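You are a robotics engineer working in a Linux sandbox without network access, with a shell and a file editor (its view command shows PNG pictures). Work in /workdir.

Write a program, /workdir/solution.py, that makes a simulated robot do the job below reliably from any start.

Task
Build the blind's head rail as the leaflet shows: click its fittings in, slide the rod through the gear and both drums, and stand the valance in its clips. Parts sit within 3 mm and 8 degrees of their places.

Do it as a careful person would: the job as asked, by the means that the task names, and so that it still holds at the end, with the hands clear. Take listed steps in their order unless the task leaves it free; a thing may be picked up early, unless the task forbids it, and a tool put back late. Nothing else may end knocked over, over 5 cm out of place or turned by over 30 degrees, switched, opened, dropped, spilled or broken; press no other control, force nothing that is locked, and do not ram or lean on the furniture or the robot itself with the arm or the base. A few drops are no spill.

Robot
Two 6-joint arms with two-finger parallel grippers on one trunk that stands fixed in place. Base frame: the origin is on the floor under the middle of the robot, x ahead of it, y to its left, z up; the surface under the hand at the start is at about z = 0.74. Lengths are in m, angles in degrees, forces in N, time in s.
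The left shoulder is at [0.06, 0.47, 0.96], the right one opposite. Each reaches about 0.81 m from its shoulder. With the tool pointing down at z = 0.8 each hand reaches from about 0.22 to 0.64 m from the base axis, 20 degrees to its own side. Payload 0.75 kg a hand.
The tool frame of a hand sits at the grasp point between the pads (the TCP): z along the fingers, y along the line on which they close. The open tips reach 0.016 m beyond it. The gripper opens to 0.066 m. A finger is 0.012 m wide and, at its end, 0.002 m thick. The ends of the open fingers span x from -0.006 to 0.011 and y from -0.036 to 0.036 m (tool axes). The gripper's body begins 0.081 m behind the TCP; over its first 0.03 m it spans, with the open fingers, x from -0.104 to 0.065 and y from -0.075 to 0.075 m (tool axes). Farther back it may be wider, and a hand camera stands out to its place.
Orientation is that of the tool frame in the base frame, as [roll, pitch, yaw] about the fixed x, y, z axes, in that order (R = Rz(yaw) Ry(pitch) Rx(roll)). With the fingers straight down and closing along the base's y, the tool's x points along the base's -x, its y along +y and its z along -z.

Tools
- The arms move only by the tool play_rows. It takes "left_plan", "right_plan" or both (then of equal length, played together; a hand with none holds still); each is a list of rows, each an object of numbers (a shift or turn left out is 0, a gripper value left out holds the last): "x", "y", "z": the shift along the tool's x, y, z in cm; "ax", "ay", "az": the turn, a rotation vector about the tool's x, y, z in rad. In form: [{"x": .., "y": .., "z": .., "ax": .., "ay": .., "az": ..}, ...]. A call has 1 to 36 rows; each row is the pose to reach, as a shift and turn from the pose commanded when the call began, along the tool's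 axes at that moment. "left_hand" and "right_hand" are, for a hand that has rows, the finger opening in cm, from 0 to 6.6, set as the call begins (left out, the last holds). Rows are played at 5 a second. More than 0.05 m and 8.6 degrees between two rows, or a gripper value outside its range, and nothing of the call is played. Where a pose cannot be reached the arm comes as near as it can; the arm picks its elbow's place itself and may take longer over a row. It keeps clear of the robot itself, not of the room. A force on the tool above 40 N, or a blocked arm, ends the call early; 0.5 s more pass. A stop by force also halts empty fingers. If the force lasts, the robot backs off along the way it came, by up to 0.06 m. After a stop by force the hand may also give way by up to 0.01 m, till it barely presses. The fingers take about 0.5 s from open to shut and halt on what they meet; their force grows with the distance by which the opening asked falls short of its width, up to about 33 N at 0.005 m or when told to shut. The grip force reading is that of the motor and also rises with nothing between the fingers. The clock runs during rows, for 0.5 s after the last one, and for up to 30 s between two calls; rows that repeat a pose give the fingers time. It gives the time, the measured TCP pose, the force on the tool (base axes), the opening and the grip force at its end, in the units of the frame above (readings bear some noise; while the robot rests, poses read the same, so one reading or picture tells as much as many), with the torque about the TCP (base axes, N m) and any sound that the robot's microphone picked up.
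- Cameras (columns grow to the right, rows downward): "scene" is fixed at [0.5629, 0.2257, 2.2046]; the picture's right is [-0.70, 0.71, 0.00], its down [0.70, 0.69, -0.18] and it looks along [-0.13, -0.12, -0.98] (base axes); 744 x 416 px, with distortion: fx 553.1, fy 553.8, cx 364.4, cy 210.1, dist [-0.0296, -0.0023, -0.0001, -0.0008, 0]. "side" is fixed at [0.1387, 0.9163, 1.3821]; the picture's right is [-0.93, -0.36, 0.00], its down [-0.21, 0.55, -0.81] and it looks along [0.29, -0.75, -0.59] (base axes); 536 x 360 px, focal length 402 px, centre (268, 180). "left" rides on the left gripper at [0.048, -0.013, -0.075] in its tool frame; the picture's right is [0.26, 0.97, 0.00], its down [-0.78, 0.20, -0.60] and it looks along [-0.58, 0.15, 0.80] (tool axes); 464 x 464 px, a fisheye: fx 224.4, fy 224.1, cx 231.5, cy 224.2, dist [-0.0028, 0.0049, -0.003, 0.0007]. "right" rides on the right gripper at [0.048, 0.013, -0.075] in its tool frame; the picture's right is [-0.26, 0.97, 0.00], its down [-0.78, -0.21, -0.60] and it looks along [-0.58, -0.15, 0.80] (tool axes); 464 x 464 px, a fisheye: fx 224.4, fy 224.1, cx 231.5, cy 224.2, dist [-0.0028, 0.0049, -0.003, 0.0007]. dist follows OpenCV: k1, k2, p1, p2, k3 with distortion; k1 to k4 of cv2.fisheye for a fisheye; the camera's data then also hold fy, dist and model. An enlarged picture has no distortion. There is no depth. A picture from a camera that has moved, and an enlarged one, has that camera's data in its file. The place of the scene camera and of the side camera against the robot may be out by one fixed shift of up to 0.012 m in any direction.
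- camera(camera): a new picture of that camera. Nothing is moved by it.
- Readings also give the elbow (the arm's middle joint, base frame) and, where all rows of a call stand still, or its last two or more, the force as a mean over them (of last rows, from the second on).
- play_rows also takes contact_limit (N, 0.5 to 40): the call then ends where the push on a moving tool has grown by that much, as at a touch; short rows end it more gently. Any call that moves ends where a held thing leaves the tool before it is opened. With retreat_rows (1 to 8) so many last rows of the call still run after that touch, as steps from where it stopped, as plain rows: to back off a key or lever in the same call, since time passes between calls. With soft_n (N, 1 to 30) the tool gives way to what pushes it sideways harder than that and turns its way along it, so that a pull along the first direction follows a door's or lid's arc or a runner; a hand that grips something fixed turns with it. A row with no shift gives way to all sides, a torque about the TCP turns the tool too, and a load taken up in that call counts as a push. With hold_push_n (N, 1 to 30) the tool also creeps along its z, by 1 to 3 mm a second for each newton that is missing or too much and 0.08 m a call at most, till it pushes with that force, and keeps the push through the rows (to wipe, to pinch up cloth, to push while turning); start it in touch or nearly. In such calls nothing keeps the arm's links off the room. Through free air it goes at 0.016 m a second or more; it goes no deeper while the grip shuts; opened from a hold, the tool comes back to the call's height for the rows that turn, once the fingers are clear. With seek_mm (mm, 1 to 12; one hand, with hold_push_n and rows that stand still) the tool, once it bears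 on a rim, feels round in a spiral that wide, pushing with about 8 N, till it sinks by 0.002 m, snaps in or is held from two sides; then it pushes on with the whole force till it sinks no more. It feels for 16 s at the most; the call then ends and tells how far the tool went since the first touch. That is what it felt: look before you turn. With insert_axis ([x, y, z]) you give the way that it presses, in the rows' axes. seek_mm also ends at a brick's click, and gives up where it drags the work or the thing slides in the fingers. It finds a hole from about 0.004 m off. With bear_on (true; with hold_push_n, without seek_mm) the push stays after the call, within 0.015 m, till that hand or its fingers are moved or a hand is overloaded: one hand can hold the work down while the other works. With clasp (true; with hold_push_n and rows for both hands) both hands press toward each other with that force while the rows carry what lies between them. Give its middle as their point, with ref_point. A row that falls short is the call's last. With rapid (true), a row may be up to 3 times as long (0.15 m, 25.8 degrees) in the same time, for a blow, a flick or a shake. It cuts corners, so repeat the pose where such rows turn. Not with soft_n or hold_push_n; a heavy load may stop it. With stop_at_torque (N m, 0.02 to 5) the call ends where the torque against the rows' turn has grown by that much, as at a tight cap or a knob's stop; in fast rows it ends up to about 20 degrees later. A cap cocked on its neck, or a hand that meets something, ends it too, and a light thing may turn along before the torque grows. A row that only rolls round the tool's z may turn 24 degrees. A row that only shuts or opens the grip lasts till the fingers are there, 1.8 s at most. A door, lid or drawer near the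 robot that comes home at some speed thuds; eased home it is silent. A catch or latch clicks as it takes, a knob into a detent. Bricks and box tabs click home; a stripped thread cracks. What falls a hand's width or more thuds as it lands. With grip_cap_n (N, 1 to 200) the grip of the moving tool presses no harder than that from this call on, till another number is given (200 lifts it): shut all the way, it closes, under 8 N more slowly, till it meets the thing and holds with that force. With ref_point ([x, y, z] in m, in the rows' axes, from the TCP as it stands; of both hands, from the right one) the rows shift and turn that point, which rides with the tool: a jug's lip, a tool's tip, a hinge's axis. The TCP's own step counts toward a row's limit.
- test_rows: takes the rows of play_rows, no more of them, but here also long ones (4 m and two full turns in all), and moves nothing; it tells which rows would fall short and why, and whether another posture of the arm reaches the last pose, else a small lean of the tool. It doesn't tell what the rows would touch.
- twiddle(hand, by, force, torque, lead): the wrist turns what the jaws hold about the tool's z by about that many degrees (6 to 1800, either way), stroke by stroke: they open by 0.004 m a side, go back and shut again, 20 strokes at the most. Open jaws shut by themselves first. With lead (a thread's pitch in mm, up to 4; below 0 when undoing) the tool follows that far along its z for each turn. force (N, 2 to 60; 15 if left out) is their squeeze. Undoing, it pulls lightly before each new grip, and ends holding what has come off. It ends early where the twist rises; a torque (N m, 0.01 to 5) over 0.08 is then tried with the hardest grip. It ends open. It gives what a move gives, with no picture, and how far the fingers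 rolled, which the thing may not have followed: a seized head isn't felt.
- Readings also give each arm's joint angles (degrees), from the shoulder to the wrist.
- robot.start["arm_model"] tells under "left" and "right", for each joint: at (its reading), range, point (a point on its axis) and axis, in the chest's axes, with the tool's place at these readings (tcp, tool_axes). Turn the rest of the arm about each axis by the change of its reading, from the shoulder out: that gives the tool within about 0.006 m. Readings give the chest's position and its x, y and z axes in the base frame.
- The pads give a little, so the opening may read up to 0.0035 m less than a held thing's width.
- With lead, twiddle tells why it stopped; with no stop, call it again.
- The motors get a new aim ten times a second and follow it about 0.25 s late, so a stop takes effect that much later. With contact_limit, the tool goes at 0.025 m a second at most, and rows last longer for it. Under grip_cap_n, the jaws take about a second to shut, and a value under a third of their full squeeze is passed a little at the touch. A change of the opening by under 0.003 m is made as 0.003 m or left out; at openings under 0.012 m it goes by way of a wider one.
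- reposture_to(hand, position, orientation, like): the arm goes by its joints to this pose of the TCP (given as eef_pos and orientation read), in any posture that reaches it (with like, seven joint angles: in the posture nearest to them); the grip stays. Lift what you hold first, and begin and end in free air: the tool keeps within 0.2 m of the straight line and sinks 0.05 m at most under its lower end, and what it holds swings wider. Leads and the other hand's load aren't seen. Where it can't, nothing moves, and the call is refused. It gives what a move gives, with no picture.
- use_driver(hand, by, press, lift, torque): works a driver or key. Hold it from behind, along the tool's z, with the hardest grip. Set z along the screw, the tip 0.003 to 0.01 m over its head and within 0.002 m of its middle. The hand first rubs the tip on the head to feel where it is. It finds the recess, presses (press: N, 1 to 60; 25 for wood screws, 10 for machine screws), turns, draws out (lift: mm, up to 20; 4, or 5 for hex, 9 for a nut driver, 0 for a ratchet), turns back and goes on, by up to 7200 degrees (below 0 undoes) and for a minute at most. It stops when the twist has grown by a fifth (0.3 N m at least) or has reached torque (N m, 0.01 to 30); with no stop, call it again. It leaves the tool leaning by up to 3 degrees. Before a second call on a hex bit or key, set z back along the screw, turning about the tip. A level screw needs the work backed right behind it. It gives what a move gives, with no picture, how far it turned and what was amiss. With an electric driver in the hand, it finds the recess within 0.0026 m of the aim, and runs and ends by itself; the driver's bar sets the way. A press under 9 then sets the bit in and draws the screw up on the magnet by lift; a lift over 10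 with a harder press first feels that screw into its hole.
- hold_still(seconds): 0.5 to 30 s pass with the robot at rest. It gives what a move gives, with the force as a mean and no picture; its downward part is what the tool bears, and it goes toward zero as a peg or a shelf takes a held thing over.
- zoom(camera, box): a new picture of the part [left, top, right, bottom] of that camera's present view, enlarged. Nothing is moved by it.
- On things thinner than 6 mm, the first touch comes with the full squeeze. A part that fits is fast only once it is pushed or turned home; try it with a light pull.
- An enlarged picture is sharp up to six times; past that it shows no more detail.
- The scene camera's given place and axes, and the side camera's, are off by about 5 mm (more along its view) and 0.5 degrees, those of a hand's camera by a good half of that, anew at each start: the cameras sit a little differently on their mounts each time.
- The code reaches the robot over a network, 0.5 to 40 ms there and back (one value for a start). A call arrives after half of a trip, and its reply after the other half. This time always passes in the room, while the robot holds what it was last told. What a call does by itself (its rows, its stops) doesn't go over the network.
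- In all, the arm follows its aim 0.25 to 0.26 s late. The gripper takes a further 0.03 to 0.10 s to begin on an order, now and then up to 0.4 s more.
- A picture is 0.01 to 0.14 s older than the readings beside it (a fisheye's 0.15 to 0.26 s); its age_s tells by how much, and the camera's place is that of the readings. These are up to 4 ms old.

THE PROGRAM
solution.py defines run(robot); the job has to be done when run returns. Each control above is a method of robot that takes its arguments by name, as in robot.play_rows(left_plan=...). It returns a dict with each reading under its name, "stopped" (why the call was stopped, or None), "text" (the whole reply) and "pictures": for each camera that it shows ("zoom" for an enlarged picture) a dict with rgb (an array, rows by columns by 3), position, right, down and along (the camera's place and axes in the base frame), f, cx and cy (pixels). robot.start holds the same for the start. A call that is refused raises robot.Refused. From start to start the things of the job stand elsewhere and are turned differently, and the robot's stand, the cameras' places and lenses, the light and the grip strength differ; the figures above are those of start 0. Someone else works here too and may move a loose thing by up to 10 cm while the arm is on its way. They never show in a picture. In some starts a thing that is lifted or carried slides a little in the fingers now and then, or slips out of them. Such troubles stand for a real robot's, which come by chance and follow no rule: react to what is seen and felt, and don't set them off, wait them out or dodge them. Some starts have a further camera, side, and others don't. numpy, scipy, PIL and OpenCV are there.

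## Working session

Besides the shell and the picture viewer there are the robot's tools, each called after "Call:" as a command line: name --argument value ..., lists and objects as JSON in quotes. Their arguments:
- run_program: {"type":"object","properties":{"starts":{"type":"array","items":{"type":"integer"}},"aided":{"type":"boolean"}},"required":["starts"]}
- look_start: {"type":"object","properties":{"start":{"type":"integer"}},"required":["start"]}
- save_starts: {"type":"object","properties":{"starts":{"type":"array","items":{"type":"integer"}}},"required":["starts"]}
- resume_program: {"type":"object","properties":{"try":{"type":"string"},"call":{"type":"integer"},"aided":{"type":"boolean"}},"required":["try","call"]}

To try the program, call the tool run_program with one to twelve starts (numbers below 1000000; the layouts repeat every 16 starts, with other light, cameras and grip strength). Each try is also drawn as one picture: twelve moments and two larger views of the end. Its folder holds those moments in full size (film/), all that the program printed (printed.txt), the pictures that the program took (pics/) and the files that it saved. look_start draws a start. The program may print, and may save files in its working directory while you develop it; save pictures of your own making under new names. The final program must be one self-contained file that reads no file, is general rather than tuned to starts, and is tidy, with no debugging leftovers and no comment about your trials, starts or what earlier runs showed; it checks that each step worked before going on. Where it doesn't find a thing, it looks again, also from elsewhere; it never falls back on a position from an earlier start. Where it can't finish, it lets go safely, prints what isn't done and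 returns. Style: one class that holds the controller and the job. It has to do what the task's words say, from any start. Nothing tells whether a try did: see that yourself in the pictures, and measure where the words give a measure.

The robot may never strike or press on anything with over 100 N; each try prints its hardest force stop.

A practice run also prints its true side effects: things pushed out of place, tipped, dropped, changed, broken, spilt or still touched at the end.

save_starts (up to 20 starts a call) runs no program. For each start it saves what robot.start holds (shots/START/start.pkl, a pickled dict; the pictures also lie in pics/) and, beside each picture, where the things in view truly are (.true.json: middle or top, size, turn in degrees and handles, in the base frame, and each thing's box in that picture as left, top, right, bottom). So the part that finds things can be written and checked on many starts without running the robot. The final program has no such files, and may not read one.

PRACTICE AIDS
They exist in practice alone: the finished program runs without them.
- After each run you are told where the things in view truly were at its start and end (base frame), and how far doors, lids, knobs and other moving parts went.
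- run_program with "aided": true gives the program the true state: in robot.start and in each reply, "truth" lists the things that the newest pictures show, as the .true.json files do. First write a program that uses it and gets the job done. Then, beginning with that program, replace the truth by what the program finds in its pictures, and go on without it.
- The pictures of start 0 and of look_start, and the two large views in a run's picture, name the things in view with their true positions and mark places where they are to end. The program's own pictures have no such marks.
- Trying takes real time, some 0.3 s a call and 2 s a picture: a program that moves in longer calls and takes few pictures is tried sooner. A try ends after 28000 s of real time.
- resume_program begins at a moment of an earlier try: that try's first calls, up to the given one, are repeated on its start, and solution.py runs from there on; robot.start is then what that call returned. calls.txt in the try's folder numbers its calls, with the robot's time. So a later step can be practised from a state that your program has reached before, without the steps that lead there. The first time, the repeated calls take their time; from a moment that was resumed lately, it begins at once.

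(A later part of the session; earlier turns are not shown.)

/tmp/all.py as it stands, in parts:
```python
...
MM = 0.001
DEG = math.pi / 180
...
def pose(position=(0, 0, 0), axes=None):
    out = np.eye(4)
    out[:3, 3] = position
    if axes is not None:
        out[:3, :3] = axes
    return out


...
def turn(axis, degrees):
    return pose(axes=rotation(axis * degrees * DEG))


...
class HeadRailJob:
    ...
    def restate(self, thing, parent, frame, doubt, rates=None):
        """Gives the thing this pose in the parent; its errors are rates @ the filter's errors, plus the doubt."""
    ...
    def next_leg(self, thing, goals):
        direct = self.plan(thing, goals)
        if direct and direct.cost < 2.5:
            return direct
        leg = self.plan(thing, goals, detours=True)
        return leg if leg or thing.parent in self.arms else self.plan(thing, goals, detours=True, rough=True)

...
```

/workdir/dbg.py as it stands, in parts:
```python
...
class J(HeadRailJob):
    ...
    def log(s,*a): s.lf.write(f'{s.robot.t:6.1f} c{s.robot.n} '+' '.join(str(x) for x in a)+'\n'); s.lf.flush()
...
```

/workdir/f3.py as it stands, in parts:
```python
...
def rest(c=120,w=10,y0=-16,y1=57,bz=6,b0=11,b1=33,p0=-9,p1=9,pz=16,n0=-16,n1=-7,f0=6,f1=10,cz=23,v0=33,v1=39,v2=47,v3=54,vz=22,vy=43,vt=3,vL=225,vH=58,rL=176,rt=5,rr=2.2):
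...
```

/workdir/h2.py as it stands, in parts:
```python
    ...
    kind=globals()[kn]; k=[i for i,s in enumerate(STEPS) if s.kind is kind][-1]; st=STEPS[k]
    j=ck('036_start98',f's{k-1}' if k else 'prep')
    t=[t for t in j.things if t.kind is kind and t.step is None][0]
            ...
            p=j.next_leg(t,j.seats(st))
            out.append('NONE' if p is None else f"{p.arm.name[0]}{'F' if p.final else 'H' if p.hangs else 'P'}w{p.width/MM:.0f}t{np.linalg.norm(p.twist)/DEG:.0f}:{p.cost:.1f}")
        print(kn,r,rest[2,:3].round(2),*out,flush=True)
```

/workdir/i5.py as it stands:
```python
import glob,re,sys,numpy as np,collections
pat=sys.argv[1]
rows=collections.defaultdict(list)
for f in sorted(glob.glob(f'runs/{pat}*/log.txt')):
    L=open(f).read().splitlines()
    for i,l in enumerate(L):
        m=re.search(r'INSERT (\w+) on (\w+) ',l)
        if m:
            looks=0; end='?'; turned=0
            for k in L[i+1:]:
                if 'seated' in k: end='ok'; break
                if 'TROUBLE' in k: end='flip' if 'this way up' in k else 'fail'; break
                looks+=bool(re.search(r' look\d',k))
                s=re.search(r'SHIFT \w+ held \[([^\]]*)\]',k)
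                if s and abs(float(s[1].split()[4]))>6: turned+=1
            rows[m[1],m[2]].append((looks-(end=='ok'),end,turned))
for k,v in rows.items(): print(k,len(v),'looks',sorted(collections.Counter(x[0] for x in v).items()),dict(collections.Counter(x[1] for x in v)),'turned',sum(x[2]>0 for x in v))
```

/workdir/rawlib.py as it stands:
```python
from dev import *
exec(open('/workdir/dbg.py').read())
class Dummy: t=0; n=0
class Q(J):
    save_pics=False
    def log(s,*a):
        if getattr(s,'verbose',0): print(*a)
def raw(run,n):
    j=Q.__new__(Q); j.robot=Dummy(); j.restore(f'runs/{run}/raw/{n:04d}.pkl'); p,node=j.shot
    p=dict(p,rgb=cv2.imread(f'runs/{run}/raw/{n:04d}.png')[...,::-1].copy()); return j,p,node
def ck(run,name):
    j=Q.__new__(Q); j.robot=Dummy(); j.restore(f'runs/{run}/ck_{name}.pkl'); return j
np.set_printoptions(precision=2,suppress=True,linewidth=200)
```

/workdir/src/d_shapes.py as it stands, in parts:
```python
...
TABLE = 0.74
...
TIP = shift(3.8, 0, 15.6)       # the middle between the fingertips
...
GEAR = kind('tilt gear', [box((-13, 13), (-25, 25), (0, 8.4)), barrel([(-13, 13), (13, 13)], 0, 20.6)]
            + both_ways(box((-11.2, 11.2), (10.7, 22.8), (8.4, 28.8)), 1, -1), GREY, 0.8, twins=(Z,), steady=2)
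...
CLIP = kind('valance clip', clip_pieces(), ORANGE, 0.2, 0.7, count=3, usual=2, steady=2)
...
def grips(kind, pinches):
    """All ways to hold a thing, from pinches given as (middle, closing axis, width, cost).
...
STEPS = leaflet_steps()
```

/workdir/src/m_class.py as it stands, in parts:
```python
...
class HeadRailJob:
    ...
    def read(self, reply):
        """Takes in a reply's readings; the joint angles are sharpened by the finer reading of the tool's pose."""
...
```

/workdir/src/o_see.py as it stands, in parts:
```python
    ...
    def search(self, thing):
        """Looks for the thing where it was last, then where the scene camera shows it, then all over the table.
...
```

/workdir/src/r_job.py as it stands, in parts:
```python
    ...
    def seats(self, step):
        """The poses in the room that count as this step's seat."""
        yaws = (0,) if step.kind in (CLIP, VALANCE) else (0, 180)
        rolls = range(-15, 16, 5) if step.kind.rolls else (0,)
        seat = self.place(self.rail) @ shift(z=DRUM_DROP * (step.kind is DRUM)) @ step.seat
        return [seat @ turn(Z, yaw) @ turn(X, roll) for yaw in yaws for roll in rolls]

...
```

```bash
cd /workdir && cat > h3.py <<'E'
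from rawlib import *
import time
CLIP.grips = grips(CLIP, [((0, 1.7, 34), Y, 9.4, 0), ((2, 1.7, 36), Y, 9.4, 0.3), ((-2, 1.7, 36), Y, 9.4, 0.3),
                          ((0, -6.55, 11), Y, 13.1, 1), ((0, -1, 21), Z, 42, 2), ((0,-7,6),X,15.8,4), ((0,-7,10),X,15.8,4), ((0,3,38),X,15.8,4), ((0,5,33),X,15.8,4)])
GEAR.steady=3
for kn,rs in (('CLIP',(2,3,4)),('GEAR',(3,)),('LOCK',(1,2))):
    kind=globals()[kn]; k=[i for i,s in enumerate(STEPS) if s.kind is kind][-1]; st=STEPS[k]
    j=ck('036_start98','s12')
    t=[t for t in j.things if t.kind is kind][-1] if kind is not CLIP else [t for t in j.things if t.kind is kind and t.step is None][0]
    for u in j.things:
        if u.step and STEPS.index(u.step)>=k: u.lost=True
    t.lost=False
    for r in rs:
        out=[]; rest=kind.rests[r]
        for spot,yaw in (((0.35,0.04),90),((0.35,0.04),0),((0.4,0.55),200),((0.52,0.55),300),((0.45,-0.1),140),((0.3,-0.1),250)):
            j.restate(t,None,pose((*spot,TABLE))@turn(Z,yaw)@rest,np.ones(6))
            p=j.next_leg(t,j.seats(st))
            out.append('NONE' if p is None else f"{p.arm.name[0]}{'F' if p.final else 'H' if p.hangs else 'P'}w{p.width/MM:.0f}t{np.linalg.norm(p.twist)/DEG:.0f}:{p.cost:.1f}"+(str(((p.grip@TIP)[:3,3]/MM).round()) if p.width<0.017 else ''))
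        print(kn,r,rest[2,:3].round(2),*out,flush=True)
E
(nohup python3 h3.py > v/h3.txt 2>&1 &)
```

```text
(no output)
```

Call:
run_program --starts '[105,107,98,106,99,101,96,102]' --aided true

```text
start 105: the program ran to its end; ended at 1046 s after 471 calls; force stops 0; side effects: none; picture: runs/037_start105/film.png
truly, at the start (base frame, m): head rail middle [0.42, 0.11, 0.761], turned -90.0 degrees; ladder drum middle [0.217, 0.189, 0.753], turned -3.0 degrees; ladder drum middle [0.347, 0.081, 0.753], turned 128.0 degrees; tilt rod middle [0.497, 0.158, 0.759], turned -89.0 degrees; valance middle [0.54, 0.158, 0.772], turned -89.0 degrees; tilt gear middle [0.276, 0.386, 0.753], turned 0.0 degrees; cord lock middle [0.302, -0.23, 0.756], turned -47.0 degrees; drum cradle middle [0.389, 0.41, 0.757], turned 128.0 degrees; drum cover middle [0.31, -0.02, 0.75], turned 84.0 degrees; end plate middle [0.456, -0.314, 0.745], turned 157.0 degrees; drum cradle middle [0.572, 0.424, 0.757], turned -93.0 degrees; drum cover middle [0.438, -0.202, 0.75], turned -175.0 degrees; end plate middle [0.499, -0.135, 0.745], turned 8.0 degrees; valance clip middle [0.316, 0.28, 0.752], turned -15.0 degrees; valance clip middle [0.217, -0.025, 0.748], turned 172.0 degrees; valance clip middle [0.333, -0.113, 0.748], turned -150.0 degrees
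truly, at the end (base frame, m): head rail middle [0.419, 0.109, 0.761], turned -90.0 degrees; ladder drum middle [0.217, 0.189, 0.753], turned -3.0 degrees; ladder drum middle [0.347, 0.081, 0.753], turned 128.0 degrees; tilt rod middle [0.497, 0.158, 0.759], turned -89.0 degrees; valance middle [0.54, 0.158, 0.772], turned -89.0 degrees; tilt gear middle [0.417, 0.281, 0.76], turned 91.0 degrees; cord lock middle [0.42, -0.059, 0.759], turned 90.0 degrees; drum cradle middle [0.419, 0.009, 0.761], turned -90.0 degrees; drum cover middle [0.31, -0.02, 0.75], turned 84.0 degrees; end plate middle [0.417, 0.322, 0.762], turned 90.0 degrees; drum cradle middle [0.418, 0.209, 0.761], turned 90.0 degrees; drum cover middle [0.438, -0.202, 0.75], turned -175.0 degrees; end plate middle [0.42, -0.103, 0.762], turned -90.0 degrees; valance clip middle [0.316, 0.28, 0.752], turned -16.0 degrees; valance clip middle [0.217, -0.025, 0.748], turned 172.0 degrees; valance clip middle [0.333, -0.113, 0.748], turned -150.0 degrees
While fitting the left end plate: the fingers missed the end plate.
While fitting the left end plate: it does not click this way up.
While fitting the left end plate: it does not click this way up.

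start 107: the program ran to its end; ended at 1198 s after 550 calls; force stops 0; side effects: none; picture: runs/037_start107/film.png
truly, at the start (base frame, m): head rail middle [0.52, 0.06, 0.761], turned -90.0 degrees; ladder drum middle [0.44, 0.339, 0.753], turned 110.0 degrees; ladder drum middle [0.446, 0.086, 0.753], turned 101.0 degrees; tilt rod middle [0.593, 0.115, 0.759], turned -90.0 degrees; valance middle [0.636, 0.115, 0.772], turned -90.0 degrees; tilt gear middle [0.496, 0.436, 0.753], turned -78.0 degrees; cord lock middle [0.464, -0.285, 0.756], turned 4.0 degrees; drum cradle middle [0.376, 0.33, 0.757], turned 99.0 degrees; drum cover middle [0.321, -0.085, 0.75], turned 2.0 degrees; end plate middle [0.304, 0.097, 0.745], turned 103.0 degrees; drum cradle middle [0.405, 0.557, 0.757], turned -79.0 degrees; drum cover middle [0.416, -0.109, 0.75], turned 84.0 degrees; end plate middle [0.389, -0.261, 0.745], turned -139.0 degrees; valance clip middle [0.389, -0.162, 0.748], turned -96.0 degrees; valance clip middle [0.451, 0.255, 0.748], turned 149.0 degrees; valance clip middle [0.309, 0.03, 0.748], turned -144.0 degrees
truly, at the end (base frame, m): head rail middle [0.516, 0.039, 0.761], turned -92.0 degrees; ladder drum middle [0.44, 0.339, 0.753], turned 110.0 degrees; ladder drum middle [0.446, 0.086, 0.753], turned 101.0 degrees; tilt rod middle [0.593, 0.115, 0.759], turned -90.0 degrees; valance middle [0.636, 0.115, 0.772], turned -90.0 degrees; tilt gear middle [0.522, 0.21, 0.76], turned -92.0 degrees; cord lock middle [0.509, -0.129, 0.759], turned 88.0 degrees; drum cradle middle [0.512, -0.061, 0.761], turned -92.0 degrees; drum cover middle [0.321, -0.085, 0.75], turned 2.0 degrees; end plate middle [0.524, 0.251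, 0.762], turned -92.0 degrees; drum cradle middle [0.519, 0.138, 0.761], turned 88.0 degrees; drum cover middle [0.496, -0.257, 0.75], turned 180.0 degrees; end plate middle [0.507, -0.174, 0.762], turned -92.0 degrees; valance clip middle [0.389, -0.162, 0.748], turned -96.0 degrees; valance clip middle [0.451, 0.255, 0.748], turned 149.0 degrees; valance clip middle [0.309, 0.03, 0.748], turned -144.0 degrees
While fitting the left end plate: it does not click this way up.
While fitting the left end plate: it does not click this way up.

start 98: the program ran to its end; ended at 858 s after 402 calls; force stops 0; side effects: none; picture: runs/037_start98/film.png
truly, at the start (base frame, m): head rail middle [0.518, 0.245, 0.761], turned -90.0 degrees; ladder drum middle [0.308, 0.348, 0.753], turned 124.0 degrees; ladder drum middle [0.301, 0.587, 0.753], turned 116.0 degrees; tilt rod middle [0.595, 0.229, 0.759], turned -89.0 degrees; valance middle [0.638, 0.23, 0.772], turned -89.0 degrees; tilt gear middle [0.659, 0.51, 0.753], turned 76.0 degrees; cord lock middle [0.466, -0.087, 0.756], turned -53.0 degrees; drum cradle middle [0.441, 0.692, 0.757], turned 148.0 degrees; drum cover middle [0.322, -0.144, 0.75], turned 132.0 degrees; end plate middle [0.642, -0.085, 0.745], turned 7.0 degrees; drum cradle middle [0.352, 0.687, 0.757], turned -159.0 degrees; drum cover middle [0.328, 0.029, 0.75], turned 22.0 degrees; end plate middle [0.358, 0.128, 0.745], turned 96.0 degrees; valance clip middle [0.329, 0.221, 0.748], turned 20.0 degrees; valance clip middle [0.423, 0.566, 0.748], turned -25.0 degrees; valance clip middle [0.448, 0.326, 0.751], turned -21.0 degrees
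truly, at the end (base frame, m): head rail middle [0.512, 0.245, 0.761], turned -90.0 degrees; ladder drum middle [0.308, 0.348, 0.753], turned 124.0 degrees; ladder drum middle [0.301, 0.587, 0.753], turned 116.0 degrees; tilt rod middle [0.595, 0.229, 0.759], turned -89.0 degrees; valance middle [0.638, 0.23, 0.772], turned -89.0 degrees; tilt gear middle [0.512, 0.417, 0.76], turned 90.0 degrees; cord lock middle [0.512, 0.077, 0.759], turned -90.0 degrees; drum cradle middle [0.512, 0.145, 0.761], turned -90.0 degrees; drum cover middle [0.322, -0.144, 0.75], turned 132.0 degrees; end plate middle [0.512, 0.032, 0.762], turned -90.0 degrees; drum cradle middle [0.512, 0.345, 0.761], turned 90.0 degrees; drum cover middle [0.328, 0.029, 0.75], turned 22.0 degrees; end plate middle [0.512, 0.457, 0.762], turned 90.0 degrees; valance clip middle [0.329, 0.221, 0.748], turned 20.0 degrees; valance clip middle [0.423, 0.566, 0.748], turned -25.0 degrees; valance clip middle [0.448, 0.326, 0.751], turned -21.0 degrees
While fitting the right end plate: it does not click this way up.

start 106: the program ran to its end; ended at 1143 s after 494 calls; force stops 0; side effects: none; picture: runs/037_start106/film.png
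truly, at the start (base frame, m): head rail middle [0.532, 0.064, 0.761], turned -91.0 degrees; ladder drum middle [0.338, 0.43, 0.753], turned -56.0 degrees; ladder drum middle [0.462, 0.119, 0.753], turned 122.0 degrees; tilt rod middle [0.592, 0.11, 0.759], turned -90.0 degrees; valance middle [0.635, 0.11, 0.772], turned -90.0 degrees; tilt gear middle [0.507, 0.632, 0.753], turned 46.0 degrees; cord lock middle [0.425, -0.017, 0.756], turned -142.0 degrees; drum cradle middle [0.408, 0.377, 0.757], turned -22.0 degrees; drum cover middle [0.427, -0.179, 0.75], turned 18.0 degrees; end plate middle [0.339, -0.235, 0.745], turned -136.0 degrees; drum cradle middle [0.508, 0.415, 0.757], turned 117.0 degrees; drum cover middle [0.648, -0.185, 0.75], turned 170.0 degrees; end plate middle [0.344, -0.112, 0.745], turned 37.0 degrees; valance clip middle [0.687, 0.195, 0.748], turned -71.0 degrees; valance clip middle [0.324, 0.221, 0.748], turned 131.0 degrees; valance clip middle [0.317, 0.177, 0.748], turned -125.0 degrees
truly, at the end (base frame, m): head rail middle [0.538, 0.027, 0.761], turned -92.0 degrees; ladder drum middle [0.338, 0.43, 0.753], turned -56.0 degrees; ladder drum middle [0.462, 0.119, 0.753], turned 122.0 degrees; tilt rod middle [0.592, 0.11, 0.759], turned -90.0 degrees; valance middle [0.635, 0.11, 0.772], turned -90.0 degrees; tilt gear middle [0.543, 0.199, 0.76], turned 88.0 degrees; cord lock middle [0.533, -0.141, 0.759], turned 88.0 degrees; drum cradle middle [0.541, 0.127, 0.761], turned 88.0 degrees; drum cover middle [0.427, -0.179, 0.75], turned 18.0 degrees; end plate middle [0.531, -0.186, 0.762], turned 88.0 degrees; drum cradle middle [0.535, -0.073, 0.761], turned -92.0 degrees; drum cover middle [0.648, -0.185, 0.75],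 turned 170.0 degrees; end plate middle [0.544, 0.239, 0.762], turned 88.0 degrees; valance clip middle [0.687, 0.195, 0.748], turned -71.0 degrees; valance clip middle [0.324, 0.221, 0.748], turned 131.0 degrees; valance clip middle [0.317, 0.177, 0.748], turned -125.0 degrees
While fitting the left end plate: it does not click this way up.
While fitting the left end plate: it does not click this way up.

start 99: the program ran to its end; ended at 856 s after 402 calls; force stops 0; side effects: none; picture: runs/037_start99/film.png
truly, at the start (base frame, m): head rail middle [0.42, 0.06, 0.761], turned -90.0 degrees; ladder drum middle [0.214, 0.336, 0.753], turned 1.0 degrees; ladder drum middle [0.228, 0.199, 0.753], turned -100.0 degrees; tilt rod middle [0.478, 0.06, 0.759], turned -90.0 degrees; valance middle [0.521, 0.061, 0.772], turned -90.0 degrees; tilt gear middle [0.523, 0.439, 0.753], turned -3.0 degrees; cord lock middle [0.328, -0.071, 0.756], turned -21.0 degrees; drum cradle middle [0.404, 0.565, 0.757], turned 120.0 degrees; drum cover middle [0.407, -0.23, 0.75], turned -102.0 degrees; end plate middle [0.583, -0.17, 0.745], turned 156.0 degrees; drum cradle middle [0.282, 0.356, 0.757], turned -151.0 degrees; drum cover middle [0.208, -0.12, 0.75], turned 170.0 degrees; end plate middle [0.263, -0.229, 0.745], turned -150.0 degrees; valance clip middle [0.245, 0.057, 0.753], turned -163.0 degrees; valance clip middle [0.33, -0.148, 0.748], turned 40.0 degrees; valance clip middle [0.348, 0.158, 0.748], turned -57.0 degrees
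truly, at the end (base frame, m): head rail middle [0.417, 0.06, 0.761], turned -91.0 degrees; ladder drum middle [0.214, 0.336, 0.753], turned 1.0 degrees; ladder drum middle [0.228, 0.199, 0.753], turned -100.0 degrees; tilt rod middle [0.478, 0.06, 0.759], turned -90.0 degrees; valance middle [0.521, 0.061, 0.772], turned -90.0 degrees; tilt gear middle [0.419, 0.232, 0.76], turned -91.0 degrees; cord lock middle [0.414, -0.108, 0.759], turned 89.0 degrees; drum cradle middle [0.418, 0.16, 0.761], turned -91.0 degrees; drum cover middle [0.407, -0.23, 0.75], turned -102.0 degrees; end plate middle [0.413, -0.152, 0.762], turned -91.0 degrees; drum cradle middle [0.415, -0.04, 0.761], turned -91.0 degrees; drum cover middle [0.208, -0.12, 0.75], turned 170.0 degrees; end plate middle [0.42, 0.273, 0.762], turned -91.0 degrees; valance clip middle [0.245, 0.057, 0.753], turned -163.0 degrees; valance clip middle [0.33, -0.148, 0.748], turned 40.0 degrees; valance clip middle [0.348, 0.158, 0.748], turned -57.0 degrees
While fitting the right drum cradle: the drum cradle does not go in.
While fitting the right drum cradle: the drum cradle is not where it was.
While fitting the right drum cradle: the drum cradle is not where it was.

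start 101: the program ran to its end; ended at 697 s after 306 calls; force stops 0; side effects: none; picture: runs/037_start101/film.png
truly, at the start (base frame, m): head rail middle [0.415, 0.265, 0.761], turned -91.0 degrees; ladder drum middle [0.347, 0.5, 0.753], turned 70.0 degrees; ladder drum middle [0.217, 0.359, 0.753], turned -172.0 degrees; tilt rod middle [0.486, 0.158, 0.759], turned -88.0 degrees; valance middle [0.529, 0.16, 0.772], turned -88.0 degrees; tilt gear middle [0.281, 0.54, 0.753], turned -101.0 degrees; cord lock middle [0.284, -0.239, 0.756], turned -11.0 degrees; drum cradle middle [0.27, 0.658, 0.757], turned -64.0 degrees; drum cover middle [0.211, 0.227, 0.75], turned 73.0 degrees; end plate middle [0.407, -0.254, 0.745], turned 144.0 degrees; drum cradle middle [0.43, 0.593, 0.757], turned -81.0 degrees; drum cover middle [0.31, -0.142, 0.75], turned 33.0 degrees; end plate middle [0.507, -0.182, 0.745], turned 145.0 degrees; valance clip middle [0.288, 0.412, 0.754], turned 140.0 degrees; valance clip middle [0.456, -0.079, 0.748], turned 69.0 degrees; valance clip middle [0.26, -0.023, 0.748], turned 126.0 degrees
truly, at the end (base frame, m): head rail middle [0.41, 0.266, 0.761], turned -91.0 degrees; ladder drum middle [0.347, 0.5, 0.753], turned 70.0 degrees; ladder drum middle [0.217, 0.359, 0.753], turned -172.0 degrees; tilt rod middle [0.486, 0.158, 0.759], turned -88.0 degrees; valance middle [0.529, 0.16, 0.772], turned -88.0 degrees; tilt gear middle [0.412, 0.438, 0.76], turned 89.0 degrees; cord lock middle [0.408, 0.098, 0.759], turned -90.0 degrees; drum cradle middle [0.409, 0.166, 0.761], turned 89.0 degrees; drum cover middle [0.211, 0.227, 0.75], turned 73.0 degrees; end plate middle [0.413, 0.478, 0.762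], turned 89.0 degrees; drum cradle middle [0.411, 0.366, 0.761], turned -91.0 degrees; drum cover middle [0.31, -0.142, 0.75], turned 33.0 degrees; end plate middle [0.408, 0.053, 0.762], turned -90.0 degrees; valance clip middle [0.288, 0.412, 0.754], turned 140.0 degrees; valance clip middle [0.456, -0.079, 0.748], turned 69.0 degrees; valance clip middle [0.26, -0.023, 0.748], turned 126.0 degrees
While fitting the tilt gear: the tilt gear is not where it was.

start 96: the program ran to its end; ended at 813 s after 365 calls; force stops 0; side effects: none; picture: runs/037_start96/film.png
truly, at the start (base frame, m): head rail middle [0.52, 0.11, 0.761], turned -90.0 degrees; ladder drum middle [0.374, -0.014, 0.753], turned 167.0 degrees; ladder drum middle [0.318, 0.22, 0.753], turned -87.0 degrees; tilt rod middle [0.59, 0.122, 0.759], turned -87.0 degrees; valance middle [0.633, 0.124, 0.772], turned -87.0 degrees; tilt gear middle [0.423, 0.43, 0.753], turned -68.0 degrees; cord lock middle [0.546, -0.302, 0.756], turned -121.0 degrees; drum cradle middle [0.508, 0.48, 0.757], turned 2.0 degrees; drum cover middle [0.388, -0.107, 0.75], turned -49.0 degrees; end plate middle [0.493, -0.199, 0.745], turned 130.0 degrees; drum cradle middle [0.412, 0.539, 0.757], turned -33.0 degrees; drum cover middle [0.406, -0.225, 0.75], turned 82.0 degrees; end plate middle [0.307, -0.063, 0.745], turned 61.0 degrees; valance clip middle [0.43, 0.279, 0.751], turned 1.0 degrees; valance clip middle [0.448, 0.006, 0.748], turned -170.0 degrees; valance clip middle [0.315, 0.088, 0.748], turned -75.0 degrees
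truly, at the end (base frame, m): head rail middle [0.505, 0.079, 0.761], turned -90.0 degrees; ladder drum middle [0.374, -0.014, 0.753], turned 167.0 degrees; ladder drum middle [0.318, 0.22, 0.753], turned -87.0 degrees; tilt rod middle [0.59, 0.122, 0.759], turned -87.0 degrees; valance middle [0.633, 0.124, 0.772], turned -87.0 degrees; tilt gear middle [0.504, 0.251, 0.76], turned -90.0 degrees; cord lock middle [0.506, -0.088, 0.759], turned -91.0 degrees; drum cradle middle [0.504, 0.179, 0.761], turned 90.0 degrees; drum cover middle [0.388, -0.107, 0.75], turned -49.0 degrees; end plate middle [0.504, 0.292, 0.762], turned 90.0 degrees; drum cradle middle [0.505, -0.02, 0.761], turned 90.0 degrees; drum cover middle [0.406, -0.225, 0.75], turned 82.0 degrees; end plate middle [0.506, -0.133, 0.762], turned 90.0 degrees; valance clip middle [0.43, 0.279, 0.751], turned 1.0 degrees; valance clip middle [0.448, 0.006, 0.748], turned -170.0 degrees; valance clip middle [0.315, 0.088, 0.748], turned -75.0 degrees
While fitting the right end plate: it does not click this way up.

start 102: the program ran to its end; ended at 767 s after 335 calls; force stops 0; side effects: none; picture: runs/037_start102/film.png
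truly, at the start (base frame, m): head rail middle [0.52, 0.06, 0.761], turned -90.0 degrees; ladder drum middle [0.531, 0.522, 0.753], turned -159.0 degrees; ladder drum middle [0.45, 0.097, 0.753], turned -98.0 degrees; tilt rod middle [0.591, 0.134, 0.759], turned -92.0 degrees; valance middle [0.634, 0.132, 0.772], turned -92.0 degrees; tilt gear middle [0.405, 0.328, 0.753], turned -6.0 degrees; cord lock middle [0.537, -0.255, 0.756], turned 113.0 degrees; drum cradle middle [0.519, 0.594, 0.757], turned 94.0 degrees; drum cover middle [0.437, -0.215, 0.75], turned 115.0 degrees; end plate middle [0.444, -0.105, 0.745], turned 166.0 degrees; drum cradle middle [0.536, 0.361, 0.757], turned 179.0 degrees; drum cover middle [0.453, -0.036, 0.75], turned -92.0 degrees; end plate middle [0.334, -0.108, 0.745], turned -19.0 degrees; valance clip middle [0.687, 0.107, 0.748], turned 14.0 degrees; valance clip middle [0.456, 0.21, 0.748], turned 77.0 degrees; valance clip middle [0.318, 0.187, 0.748], turned -155.0 degrees
truly, at the end (base frame, m): head rail middle [0.52, 0.024, 0.761], turned -89.0 degrees; ladder drum middle [0.531, 0.522, 0.753], turned -159.0 degrees; ladder drum middle [0.45, 0.097, 0.753], turned -98.0 degrees; tilt rod middle [0.591, 0.134, 0.759], turned -92.0 degrees; valance middle [0.634, 0.132, 0.772], turned -92.0 degrees; tilt gear middle [0.517, 0.196, 0.76], turned 90.0 degrees; cord lock middle [0.522, -0.144, 0.759], turned 90.0 degrees; drum cradle middle [0.521, -0.076, 0.761], turned -90.0 degrees; drum cover middle [0.437, -0.215, 0.75], turned 115.0 degrees; end plate middle [0.523, -0.189, 0.762], turned 91.0 degrees; drum cradle middle [0.518, 0.124, 0.761], turned 91.0 degrees; drum cover middle [0.453, -0.036, 0.75],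 turned -92.0 degrees; end plate middle [0.516, 0.236, 0.762], turned -89.0 degrees; valance clip middle [0.687, 0.107, 0.748], turned 14.0 degrees; valance clip middle [0.456, 0.21, 0.748], turned 77.0 degrees; valance clip middle [0.318, 0.187, 0.748], turned -155.0 degrees
While fitting the left end plate: the fingers missed the end plate.
```

```bash
cd /workdir; python3 i5.py 037; cat v/h3.txt; for s in 105 99 101 102; do echo "== $s"; grep -B7 -A8 -E "TROUBLE (the fingers|the tilt gear is not)" runs/037_start$s/log.txt | cut -c1-130 | head -24; done
```

```text
('gear', 'rail') 8 looks [(3, 8)] {'ok': 8} turned 0
('lock', 'rail') 8 looks [(3, 8)] {'ok': 8} turned 0
('crad', 'rail') 17 looks [(3, 16), (7, 1)] {'ok': 16, 'fail': 1} turned 1
('plat', 'rail') 24 looks [(3, 21), (4, 1), (5, 2)] {'ok': 16, 'flip': 8} turned 2
CLIP 2 [ 0.   -0.96  0.28] lFw16t0:5.8[ 0. -5.  8.] lFw16t0:5.8[ 0. -5.  8.] lFw16t0:5.8[ 0. -5.  8.] lFw16t0:5.9[ 0. -5.  8.] rPw47t16:14.1 lPw47t16:13.2
CLIP 3 [ 0.    0.89 -0.47] lPw52t26:12.8 lPw52t26:14.3 lPw47t16:13.8 lPw52t26:13.7 rPw52t26:13.2 rPw52t26:13.7
CLIP 4 [ 0.  1. -0.] lPw42t0:7.8 lHw16t0:9.0[ 0.  1. 36.] lPw42t0:8.7 lPw42t0:8.6 rPw42t0:8.2 rPw42t0:8.3
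GEAR 3 [-0.   -0.22 -0.98] lPw26t0:5.5 rPw26t0:5.1 lPw26t0:5.0 lPw26t0:5.4 rPw26t0:7.3 rPw26t0:5.1
LOCK 1 [-0. -0. -1.] lPw50t0:8.7 lPw32t0:10.1 lPw32t0:10.1 lPw50t0:8.8 rPw50t0:8.9 rPw50t0:9.3
LOCK 2 [-1.  0.  0.] lPw50t0:5.0 lPw50t0:7.4 lPw50t0:6.8 lPw50t0:5.5 rPw50t0:5.5 rPw50t0:5.7
== 105
 398.3 c185 CHECKPOINT s3 rail [416.2 109.  740.2]
 398.3 c185 PICK plat right w51 o66 tw0 final0 cost3.5 [ 450.4 -315.7  745.5] z [ 5.6 -2.3 -7.9]
 425.1 c190   SHIFT plat  [ 0.3  2.1 -0.  -0.  -0.  -0.6]
 425.1 c190   look41 plat80[ 0.   0.  -0.1] cove64[0.1 2.4 0.3]
 429.1 c192   sink 1 [-1.9 -0.6 12.1] -> [-0.1 -0.6  1.6 -0.2 -0.4 -0.1] 0.76
 432.0 c194   fingers 0.0 -> 0.0
 433.5 c195   fingers 66.0 -> 66.0
 433.5 c195 TROUBLE the fingers missed the end plate
 437.8 c197 INSPECT plat [ 450.7 -315.7  740. ]
 443.6 c199   look42 rail56[ 0.4 -0.3 -0.3] cove75[ 0.3 -0.2 -0.2] lock50
 443.6 c201   NOTE plat [ 450.7 -315.7  745.5] -> [ 403.4 -375.4  745.5] up [-1. -0.  0.] m4.7
 443.6 c202   look43 plat69[-0.5  0.6  0.2]
 443.6 c202   -> True
 443.6 c202 PICK plat right w51 o66 tw0 final0 cost3.5 [ 402.9 -374.6  745.5] z [ 5.5 -2.5 -7.9]
 458.3 c204   look44 plat79[ 0.5  0.6 -0.5]
 466.0 c209   sink 4 [-1.4 -0.7 13. ] -> [-0.2 -0.   2.  -0.5 -0.3  0.3] 0.88
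== 99
== 101
 102.1 c36   look9 rail41[0.8 1.3 1.2] lock57[ 1.8  0.5 -0. ] cove73 boar65 clip51 clip54 vala63 plat75
 107.6 c38   look10 rail48[-0.1 -0.4 -0.6] lock54[-0.1 -0.9 -0.1] rest47 vala61 cove65 clip47 clip77 rod55 plat68 boar55
 107.6 c38 RAIL at [412.7 262.3 740. ]
 107.6 c38 RAIL now [412.7 262.3 740. ]
 107.6 c38 CHECKPOINT prep rail [412.7 262.3 740. ]
 107.6 c38 PICK gear left w46 o62 tw0 final0 cost4.5 [281.6 538.  753. ] z [ -0.   0. -10.]
 129.2 c43   look11 gear1[ 0.9 -0.5  0.2] rail56[ 0.7 -0.6  0.4] drum67 boar79
 129.2 c43 TROUBLE the tilt gear is not where it was
 132.1 c45 INSPECT gear [281.9 537.9 740. ]
 137.4 c47   look12 rail65[1.  0.3 0.2] crad69[0.7 0.  0.2] crad65
 137.4 c49   NOTE gear [281.9 537.9 753. ] -> [318.8 601.1 753. ] up [-1.  0. -0.] m3.9
 137.4 c50   look13 gear60[0.1 0.2 0.1] crad72[-0.4 -0.1  0.1] crad65 drum59
 137.4 c50   -> True
 137.4 c50 PICK gear left w46 o62 tw0 final0 cost2.6 [319.2 601.3 753. ] z [ 1.6  6.9 -7.1]
 145.3 c52   look14 gear67[0.1 0.3 0.5] crad78[-0.1  0.2  0.6] drum64
 149.4 c54   sink 1 [-0.7  0.4 23.3] -> [-1.   0.6 -0.3  0.2 -0.1  0.2] 0.49
== 102
 453.4 c201   seated True [99.8 -0.1  4. ] [-0.2  0.2 -0.5]
 453.4 c201 CHECKPOINT s3 rail [522.8  24.  740.2]
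 453.4 c201 PICK plat left w51 o66 tw0 final0 cost3.6 [ 335.1 -106.7  745.5] z [ 6.7 -2.3 -7.1]
 479.3 c206   look46 plat64[-0.6 -0.   0.5] rail57[-0.7  0.3  0.9] boar76 cove67
 487.1 c211   sink 4 [ 0.4 -1.1 17.1] -> [ 0.6 -0.8  3.  -0.2 -0.   0.1] 0.72
 490.1 c213   fingers 0.0 -> 0.0
 492.0 c214   fingers 66.0 -> 65.8
 492.0 c214 TROUBLE the fingers missed the end plate
 496.3 c216 INSPECT plat [ 334.9 -106.7  740. ]
 518.1 c221   look47 rail41[-0.7 -0.1 -0.6] boar65[-0.6 -0.4 -0.9] vala49
 518.1 c223   NOTE plat [ 335.  -106.6  745.5] -> [ 342.8 -159.2  745.5] up [-1. -0.  0.] m3.4
 518.1 c224   look48 plat64[-0.1  0.1 -0.4] rail45[ 0.3  0.4 -0.3] boar61 cove69
 518.1 c224   -> True
 518.1 c224 PICK plat right w51 o66 tw0 final0 cost3.8 [ 342.  -159.5  745.5] z [ 6.7 -2.1 -7.1]
 529.3 c226   look49 plat71[0.  1.  1.3] rail58[0.  1.  1.6] cove66 plat59
 536.6 c231   sink 4 [-0.4  0.4 12.5] -> [-0.8 -0.2  0.8 -0.  -0.1 -0.3] 0.67
```

```bash
cd /workdir && awk '/CHECKPOINT s2/,/CHECKPOINT s3/' runs/037_start99/log.txt | cut -c1-130 | grep -v "bear"
```

```text
 343.4 c152 CHECKPOINT s2 rail [421.6  60.4 740.2]
 343.4 c152 PICK crad left w40 o56 tw0 final1 cost1.6 [282.4 356.9 757.3] z [-1.8  3.4 -9.2]
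 349.4 c154   look35 crad79[ 1.2 -1.1  0.5] boar68[ 1.3 -0.6  0.7] drum63
 353.4 c156   sink 1 [-0.5  1.2 22.5] -> [-0.6  0.6 -0.8  0.   0.4 -0.2] 0.42
 354.8 c157   fingers 0.0 -> 38.8
 357.7 c159   look36 crad68[ 0.2 -0.   0.2]
 357.7 c159   in hand [-0.4  0.1 -1.3 -0.2 -0.2 -0.1]
 357.7 c159 INSERT crad on rail release55 z [ 3.9  0.  -9.2]
 364.2 c161   SHIFT crad held [ 1.1 -0.2  3.2  0.2  6.1  0.1]
 364.2 c161   look37 rail80[-0.6  0.1  0.5] crad62[-0.  0. -0.] rest65 vala91 rod51
 366.8 c163   look38 crad64[-0.  -0.   0.1] rail88[ 0.3 -0.8 -0.3] rest67 rod71 lock68
 368.9 c164   sink 1 [-0.7  2.5  5.7] -> [ 0.7  0.1  5.  -0.2 -0.2  0.3] 0.42
 372.2 c165   offset [ 0.9 -0.4 35. ] [ 0.1 -0.3 -0. ]
 373.7 c167   look39 crad65[-0.1 -0.   0.1] rail90[ 0.2  0.  -0.4] rest66 rod73 lock74
 376.7 c169   sink 2 [-0.6  1.4  1.9] -> [-0.2  1.1  0.5  0.2  0.3  0.1] 0.42
 380.1 c170   offset [-0.2 -0.6 34.9] [ 0.1 -0.1 -0.2]
 381.6 c172   look40 crad64[-0.   0.  -0.1] rail90[-0.7 -0.2 -0.2] rest67 rod72 lock70
 383.6 c173   sink 1 [-0.4  1.7  2.3] -> [ 0.1 -0.   1.6 -0.2  0.2 -0. ] 0.42
 386.9 c174   offset [ 0.8 -0.4 35.3] [ 0.3 -0.4 -0.1]
 388.5 c176   look41 crad65[ 0. -0.  0.] rail87[-0.8  0.4  0. ] rest67 rod76 lock73
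 390.6 c177   sink 1 [-0.7  2.4  3.2] -> [-0.2 -0.2  1.4 -0.3  0.   0.1] 0.42
 393.9 c178   offset [-1.2 -0.9 35.1] [ 0.2 -0.2  0.2]
 395.7 c180   look42 crad70[-0.1 -0.  -0.2] rail86[-1.   1.4 -0.3] rest66 rod77 lock73
 399.0 c182   sink 2 [-0.4  0.9  0.5] -> [-1.1  0.8 -5.   0.   0.4 -0.1] 0.42
 402.3 c183   offset [-0.6 -1.7 34.8] [ 0.  -0.   0.2]
 403.9 c185   look43 crad70[ 0.1 -0.   0.1] rail89[-0.6 -0.9 -0.1] rest66 rod74 lock72
 405.8 c186   sink 1 [0.2 1.5 3. ] -> [-0.9  1.8 -3.5  0.1  0.1 -0. ] 0.42
 409.1 c187   offset [ 1.2  0.4 34.9] [ 0.4 -0.3 -0. ]
 409.1 c187 TROUBLE the drum cradle does not go in
 412.6 c189 PUT crad [282.5 356.5 740. ]
 419.4 c191   look44 crad65[ 0.  -0.   0.1] drum60[ 0.5 -0.2  0.2] boar63 rail63
 423.8 c193   sink 1 [-1.   0.6  8.9] -> [ 0.8 -0.5  1.9 -0.3 -0.4 -0. ] 0.63
 425.1 c194   fingers 56.0 -> 55.9
 427.7 c195 SURVEY
 436.6 c207   lost []
 436.6 c207 PICK crad left w40 o56 tw0 final1 cost2.0 [282.5 356.5 757.3] z [-1.9  3.3 -9.2]
 452.7 c210   look45 crad4[ 0.2 -0.1 -0.1] boar65[ 0.4 -0.1 -0.1] drum67
 452.7 c210 TROUBLE the drum cradle is not where it was
 455.6 c212 INSPECT crad [282.4 356.6 740. ]
 458.3 c214   look46 rail54[0.5 0.5 0.1] boar65[ 0.3 -0.3  0. ] vala80
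 458.3 c216   -> False
 458.3 c216 SURVEY
 467.2 c228   NOTE crad [282.5 356.6 757.3] -> [349.8 371.2 757.3] up [-0. -0.  1.] m6.6
 467.2 c228   lost []
 467.2 c228 INSPECT crad [349.8 371.2 757.3]
 481.9 c230   look47 rail61[-1.   0.2 -0.1] boar77[-0.6  0.4 -0. ] vala82
 481.9 c232   NOTE crad [349.8 371.2 757.3] -> [319.2 353.5 757.3] up [0. 0. 1.] m1.2
 481.9 c233   look48 crad40[-1.1  0.4  0.5] boar70[-0.9  0.4  0.5] rail58 vala83
 481.9 c233   -> True
 481.9 c233 PICK crad left w40 o56 tw0 final1 cost2.0 [318.9 353.5 757.3] z [ 2.5 -4.3 -8.7]
 488.1 c235   look49 crad29[0.3 0.3 0.1] rail59[ 1.6  0.7 -0.2] vala72 boar65
 488.1 c235 TROUBLE the drum cradle is not where it was
 491.0 c237 INSPECT crad [318.8 353.5 740. ]
 495.9 c239   look50 boar71[-0.5  0.1 -0.3] rail57[-0.5 -0.1 -0.4] vala86
 495.9 c241   -> False
 495.9 c241 SURVEY
 504.4 c252   NOTE crad [318.8 353.5 757.3] -> [349.8 371.2 757.3] up [-0. -0.  1.] m6.7
 504.4 c252   lost []
 504.4 c252 INSPECT crad [349.8 371.2 757.3]
 519.9 c254   look51 rail60[-1.  -0.1 -0.3] boar78[-0.7  0.2 -0.3] vala84
 519.9 c256   NOTE crad [349.8 371.2 757.3] -> [345.6 377.9 762.5] up [-0.  -1.  -0.2] m1.8
 519.9 c257   look52 crad36[-0.  -0.   0.1] rail48[0.  0.1 0.1] vala81 boar71
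 519.9 c257   -> False
 519.9 c257 INSPECT crad [300. 400. 740.]
 523.7 c259   look53 boar70[ 0.6 -0.3 -0.2] vala81[ 0.6 -0.3  0.1] drum58
 523.7 c261   NOTE crad [345.5 377.9 762.5] -> [349.3 370.8 757.3] up [-0. -0.  1.] m7.5
 523.7 c262   look54 crad70[0.1 0.2 0.1] boar65[-0.2  0.   0.1] rail63 drum70
 523.7 c262   -> True
 523.7 c262 PICK crad left w40 o56 tw0 final1 cost1.9 [349.7 371.  757.3] z [ 2.5 -4.3 -8.7]
 530.5 c264   look55 crad66[ 0.8  0.4 -0. ] rail50[ 0.3  0.4 -1. ] vala57 rest54
 534.7 c266   sink 1 [-2.2  0.6 21.9] -> [ 1.4 -0.1  0.4 -0.1 -0.1 -0.2] 0.5
 536.0 c267   fingers 0.0 -> 38.8
 539.0 c269   look56 crad62[0.2 0.1 0.4]
 539.0 c269   in hand [ 0.8  0.1 -0.6 -0.1 -0.3  0.2]
 539.0 c269 INSERT crad on rail release55 z [ 5.  -0.1 -8.7]
 546.4 c271   look57 rail75[-0.9  0.4  0.4] crad60[-0.1 -0.  -0.1] vala83 lock53 rod68
 549.1 c273   look58 crad63[ 0.  0. -0.] rail77[-0.1 -2.  -0.5] vala80 lock51 rest77
 554.6 c277   sink 4 [0.8 2.6 6.1] -> [ 0.9  0.3  1.3 -0.2 -0.2  0.2] 0.5
 558.0 c278   offset [ 0.1 -0.1 34.3] [ 0.1 -0.1  0.2]
 559.9 c280   look59 crad63[-0.  0. -0.] rail78[-0.2  0.6  0.9] lock43 rest58 vala55
 563.2 c282   sink 2 [ 0.6 -0.8 13. ] -> [ 0.5 -0.3  2.2 -0.1 -0.2  0. ] 0.79
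 563.2 c282   offset [0.3 0.5 1.1] [ 0.2 -0.1  0. ]
 565.2 c283   SOUND heard: snap
 566.5 c284   offset [-0.4  0.1 -0.3] [ 0.2  0.1 -0.2]
 567.9 c285   fingers 54.8 -> 54.7
 570.4 c287   look60 rail82[-0.5  0.8  0. ] crad64[-0.8  1.   0.1] rest55 vala80 rod77
 570.4 c287   seated True [99.6 -0.3  3.3] [-0.4  0.3  0.2]
 570.4 c287 CHECKPOINT s3 rail [418.1  60.8 740.3]
```

```bash
cd /workdir && cat > i7.py <<'E'
import glob,re,sys,numpy as np,collections
for f in sorted(glob.glob(f'runs/{sys.argv[1]}*/log.txt')):
    L=open(f).read().splitlines(); out=[]
    for i,l in enumerate(L):
        m=re.search(r'INSERT (gear|lock|crad|plat) on (\w+) ',l)
        if m:
            j=next(j for j in range(i,len(L)) if ' offset ' in L[j] or 'TROUBLE' in L[j])
            if 'TROUBLE' in L[j]: continue
            s=re.search(r'sink (\d) \[([^\]]*)\] -> \[([^\]]*)\]',L[j-1]); o=re.search(r'offset \[([^\]]*)\]',L[j])[1].split()
            r=re.search(r'rail\d+\[([^\]]*)\]',L[j+1]+L[j+2]+L[j+3])
            out.append(f"{m[1][0]}{s[1]} {float(s[2].split()[2]):.0f}>{float(s[3].split()[2]):.0f} o{float(o[2]):.0f}"+(f" r{float(r[1].split()[0]):.1f}" if r else '')+('!' if 'SHIFT plat held' in L[j+1] else ''))
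    print(f[5:17],' | '.join(out))
E
python3 i7.py 037; grep -n -B6 -A8 -E "SHIFT plat held.* (-?[1-9][0-9]\.[0-9]|-?[6-9]\.[0-9]) +[-0-9.]+ *\]" runs/037*/log.txt | cut -c10-150 | head -50
```

```text
037_start101 g1 9>-1 o30 r-0.1 | l1 5>-1 o28 r-0.0 | c4 8>0 o30 r-0.7 | c4 10>-3 o29 r0.1 | p4 7>-1 o31 r-0.7 | p4 9>1 o29 r-0.8
037_start102 g1 10>0 o26 r0.3 | l1 4>1 o33 r-1.4 | c1 5>1 o30 r-0.7 | c1 4>-1 o32 r0.2 | p1 6>-1 o28 r-1.2 | p4 11>-0 o29 r-0.8
037_start105 g4 8>0 o29 r0.5 | l3 8>-0 o27 r1.2 | c1 9>-2 o30 r-1.5 | c4 3>0 o34 r-0.1 | p4 7>-2 o28 r-1.0 | p1 9>1 o30 r0.0 | p3 6>-2 o28 r-0.6 | p4 7>0 o31 r-1.7
037_start106 g1 10>0 o27 r0.3 | l1 9>-1 o25 r0.1 | c1 3>0 o31 r-0.1 | c1 5>1 o31 r-1.3 | p2 9>3 o28 r-0.2 | p2 11>0 o28 r1.3 | p4 7>-2 o32 r-0.3! | p2 8>-0 o28 r-0.2
037_start107 g4 4>-2 o30 r1.0 | l1 4>3 o34 r-0.3 | c4 4>1 o32 r0.2 | c1 4>1 o33 r-1.1 | p1 6>0 o30 r-0.6 | p2 6>0 o32 r-0.1! | p4 7>-2 o30 r-0.2 | p1 6>0 o35 r-2.0
037_start96/ g1 10>-1 o29 r-0.9 | l1 4>-0 o30 r-0.2 | c1 5>2 o32 r-0.3 | c1 5>-3 o34 r-1.0 | p1 8>-1 o29 r-0.7 | p1 11>1 o26 r0.2 | p4 6>1 o32 r0.1
037_start98/ g2 9>0 o29 r0.9 | l2 4>1 o30 r-1.0 | c1 8>-0 o30 r-0.8 | c1 6>1 o33 r-0.1 | p4 9>-0 o30 r-1.3 | p2 5>1 o34 r0.3 | p4 3>-0 o33 r1.0
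037_start99/ g1 9>0 o28 r0.3 | l1 5>1 o30 r0.2 | c2 10>-1 o27 r-0.9 | c1 6>5 o35 r0.2 | c4 6>1 o34 r-0.2 | p1 7>-2 o30 r-0.0 | p2 9>-1 o29 r0.2
start106/log.txt-254- 943.7 c411 INSERT plat on rail release26 z [ 2.8  0.2 -9.6]
start106/log.txt-255- 950.9 c414   SHIFT plat held [-2.9  0.1  1.8 -0.1 -1.8 -0.4]
start106/log.txt-256- 950.9 c414   look78 rail70[ 0.6 -0.8  1. ] plat64[ 0.1 -0.   0. ] rest65 vala94 rod50
start106/log.txt-257- 953.2 c416   look79 plat62[-0.5  0.  -0. ] rail82[-0.1 -0.2  0.8] rest73 rod54 gear42
start106/log.txt-258- 958.7 c420   sink 4 [-2.   0.4  7.1] -> [-1.9  0.8 -2.2  0.3  0.4  0. ] 0.61
start106/log.txt-259- 962.1 c421   offset [ 0.9  3.3 32.2] [ 0.2 -0.3  0.1]
start106/log.txt:260: 963.8 c423   SHIFT plat held [ 9.8 -0.2 -2.   0.5 19.5 -0.3]
start106/log.txt-261- 963.8 c423   SHIFT rail  [ 7.7 -1.8 -0.  -0.   0.  -0.6]
start106/log.txt-262- 963.8 c423   look80 plat67[0.3 0.1 0.4] rail60[-0.3 -0.1  0.5] rest69 rod48 gear30
start106/log.txt-263- 963.8 c423   offset [ 1.   0.5 28.1] [21.5 -0.4  1. ]
start106/log.txt-264- 966.1 c425   look81 plat65[ 0.2  0.1 -0. ] rail85[-2.1 -0.1  0.6] rest70 rod55 gear42
start106/log.txt-265- 969.5 c427   sink 2 [-0.7  0.7  7.5] -> [ 0.4 -0.1 -0.5  0.2 -0.2  0.2] 0.7
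start106/log.txt-266- 973.0 c428   offset [ 1.1 -1.2 31.7] [-0.1  0.1 -0.2]
start106/log.txt-267- 974.7 c430   look82 plat57[ 0.  -0.   0.1] rail72[0.1 0.3 0.6] rod44 rest59 gear44
start106/log.txt-268- 979.7 c433   sink 3 [-0.5 -0.4  9.6] -> [ 0.4 -0.8  1.7  0.3 -0.2 -0.2] 0.59

start107/log.txt-217- 823.0 c366 INSERT plat on rail release20 z [ 1.1  0.1 -9.9]
start107/log.txt-218- 826.9 c368   look68 rail74[-2.8 -0.3  0.4] plat57[-0.1  0.1  0.1] rest57 rod57 crad58
start107/log.txt-219- 829.3 c370   SHIFT plat held [-3.2  0.1  1.   0.2 -4.6  0.2]
start107/log.txt-220- 829.3 c370   look69 plat62[-0.2 -0.  -0.1] rail79[-0.7  0.3 -0.2] rest56 gear52 rod80
start107/log.txt-221- 832.6 c372   sink 2 [-1.4  1.1  5.5] -> [ 0.4  1.4  0.2  0.4 -0.1  0.1] 0.64
start107/log.txt-222- 836.0 c373   offset [-0.8 -1.4 31.9] [ 0.   0.1 -0.2]
start107/log.txt:223: 837.7 c375   SHIFT plat held [ 7.5 -0.1 -3.3  0.2 20.2  0.7]
start107/log.txt-224- 837.7 c375   SHIFT rail  [ 4.8 -1.5  0.   0.   0.  -1.1]
start107/log.txt-225- 837.7 c375   look70 plat58[0.  0.1 0.1] rail74[-0.1 -0.1 -0.4] gear62 rest57 rod74
start107/log.txt-226- 837.7 c375   offset [-0.5 -2.5 26. ] [21.9  0.   0.2]
start107/log.txt-227- 839.9 c377   look71 plat63[ 0.1 -0.  -0.1] rail84[ 0.5 -0.7  0.9] gear42 crad66 rest44
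start107/log.txt-228- 845.3 c381   sink 4 [-1.9  0.2  7.1] -> [-0.4 -0.1 -1.5  0.  -0.  -0.1] 0.77
start107/log.txt-229- 848.6 c382   offset [-0.6 -1.5 34.1] [-0.1  0.  -0.2]
start107/log.txt-230- 850.6 c384   look72 plat52[-0.  -0.1  0.1] rail71[0.3 0.5 0.5] rest45 gear54 clip72
start107/log.txt-231- 852.9 c385   sink 1 [-0.6 -0.3  9.5] -> [-0.2 -0.1  2.2  0.3  0.1 -0.1] 0.68
```

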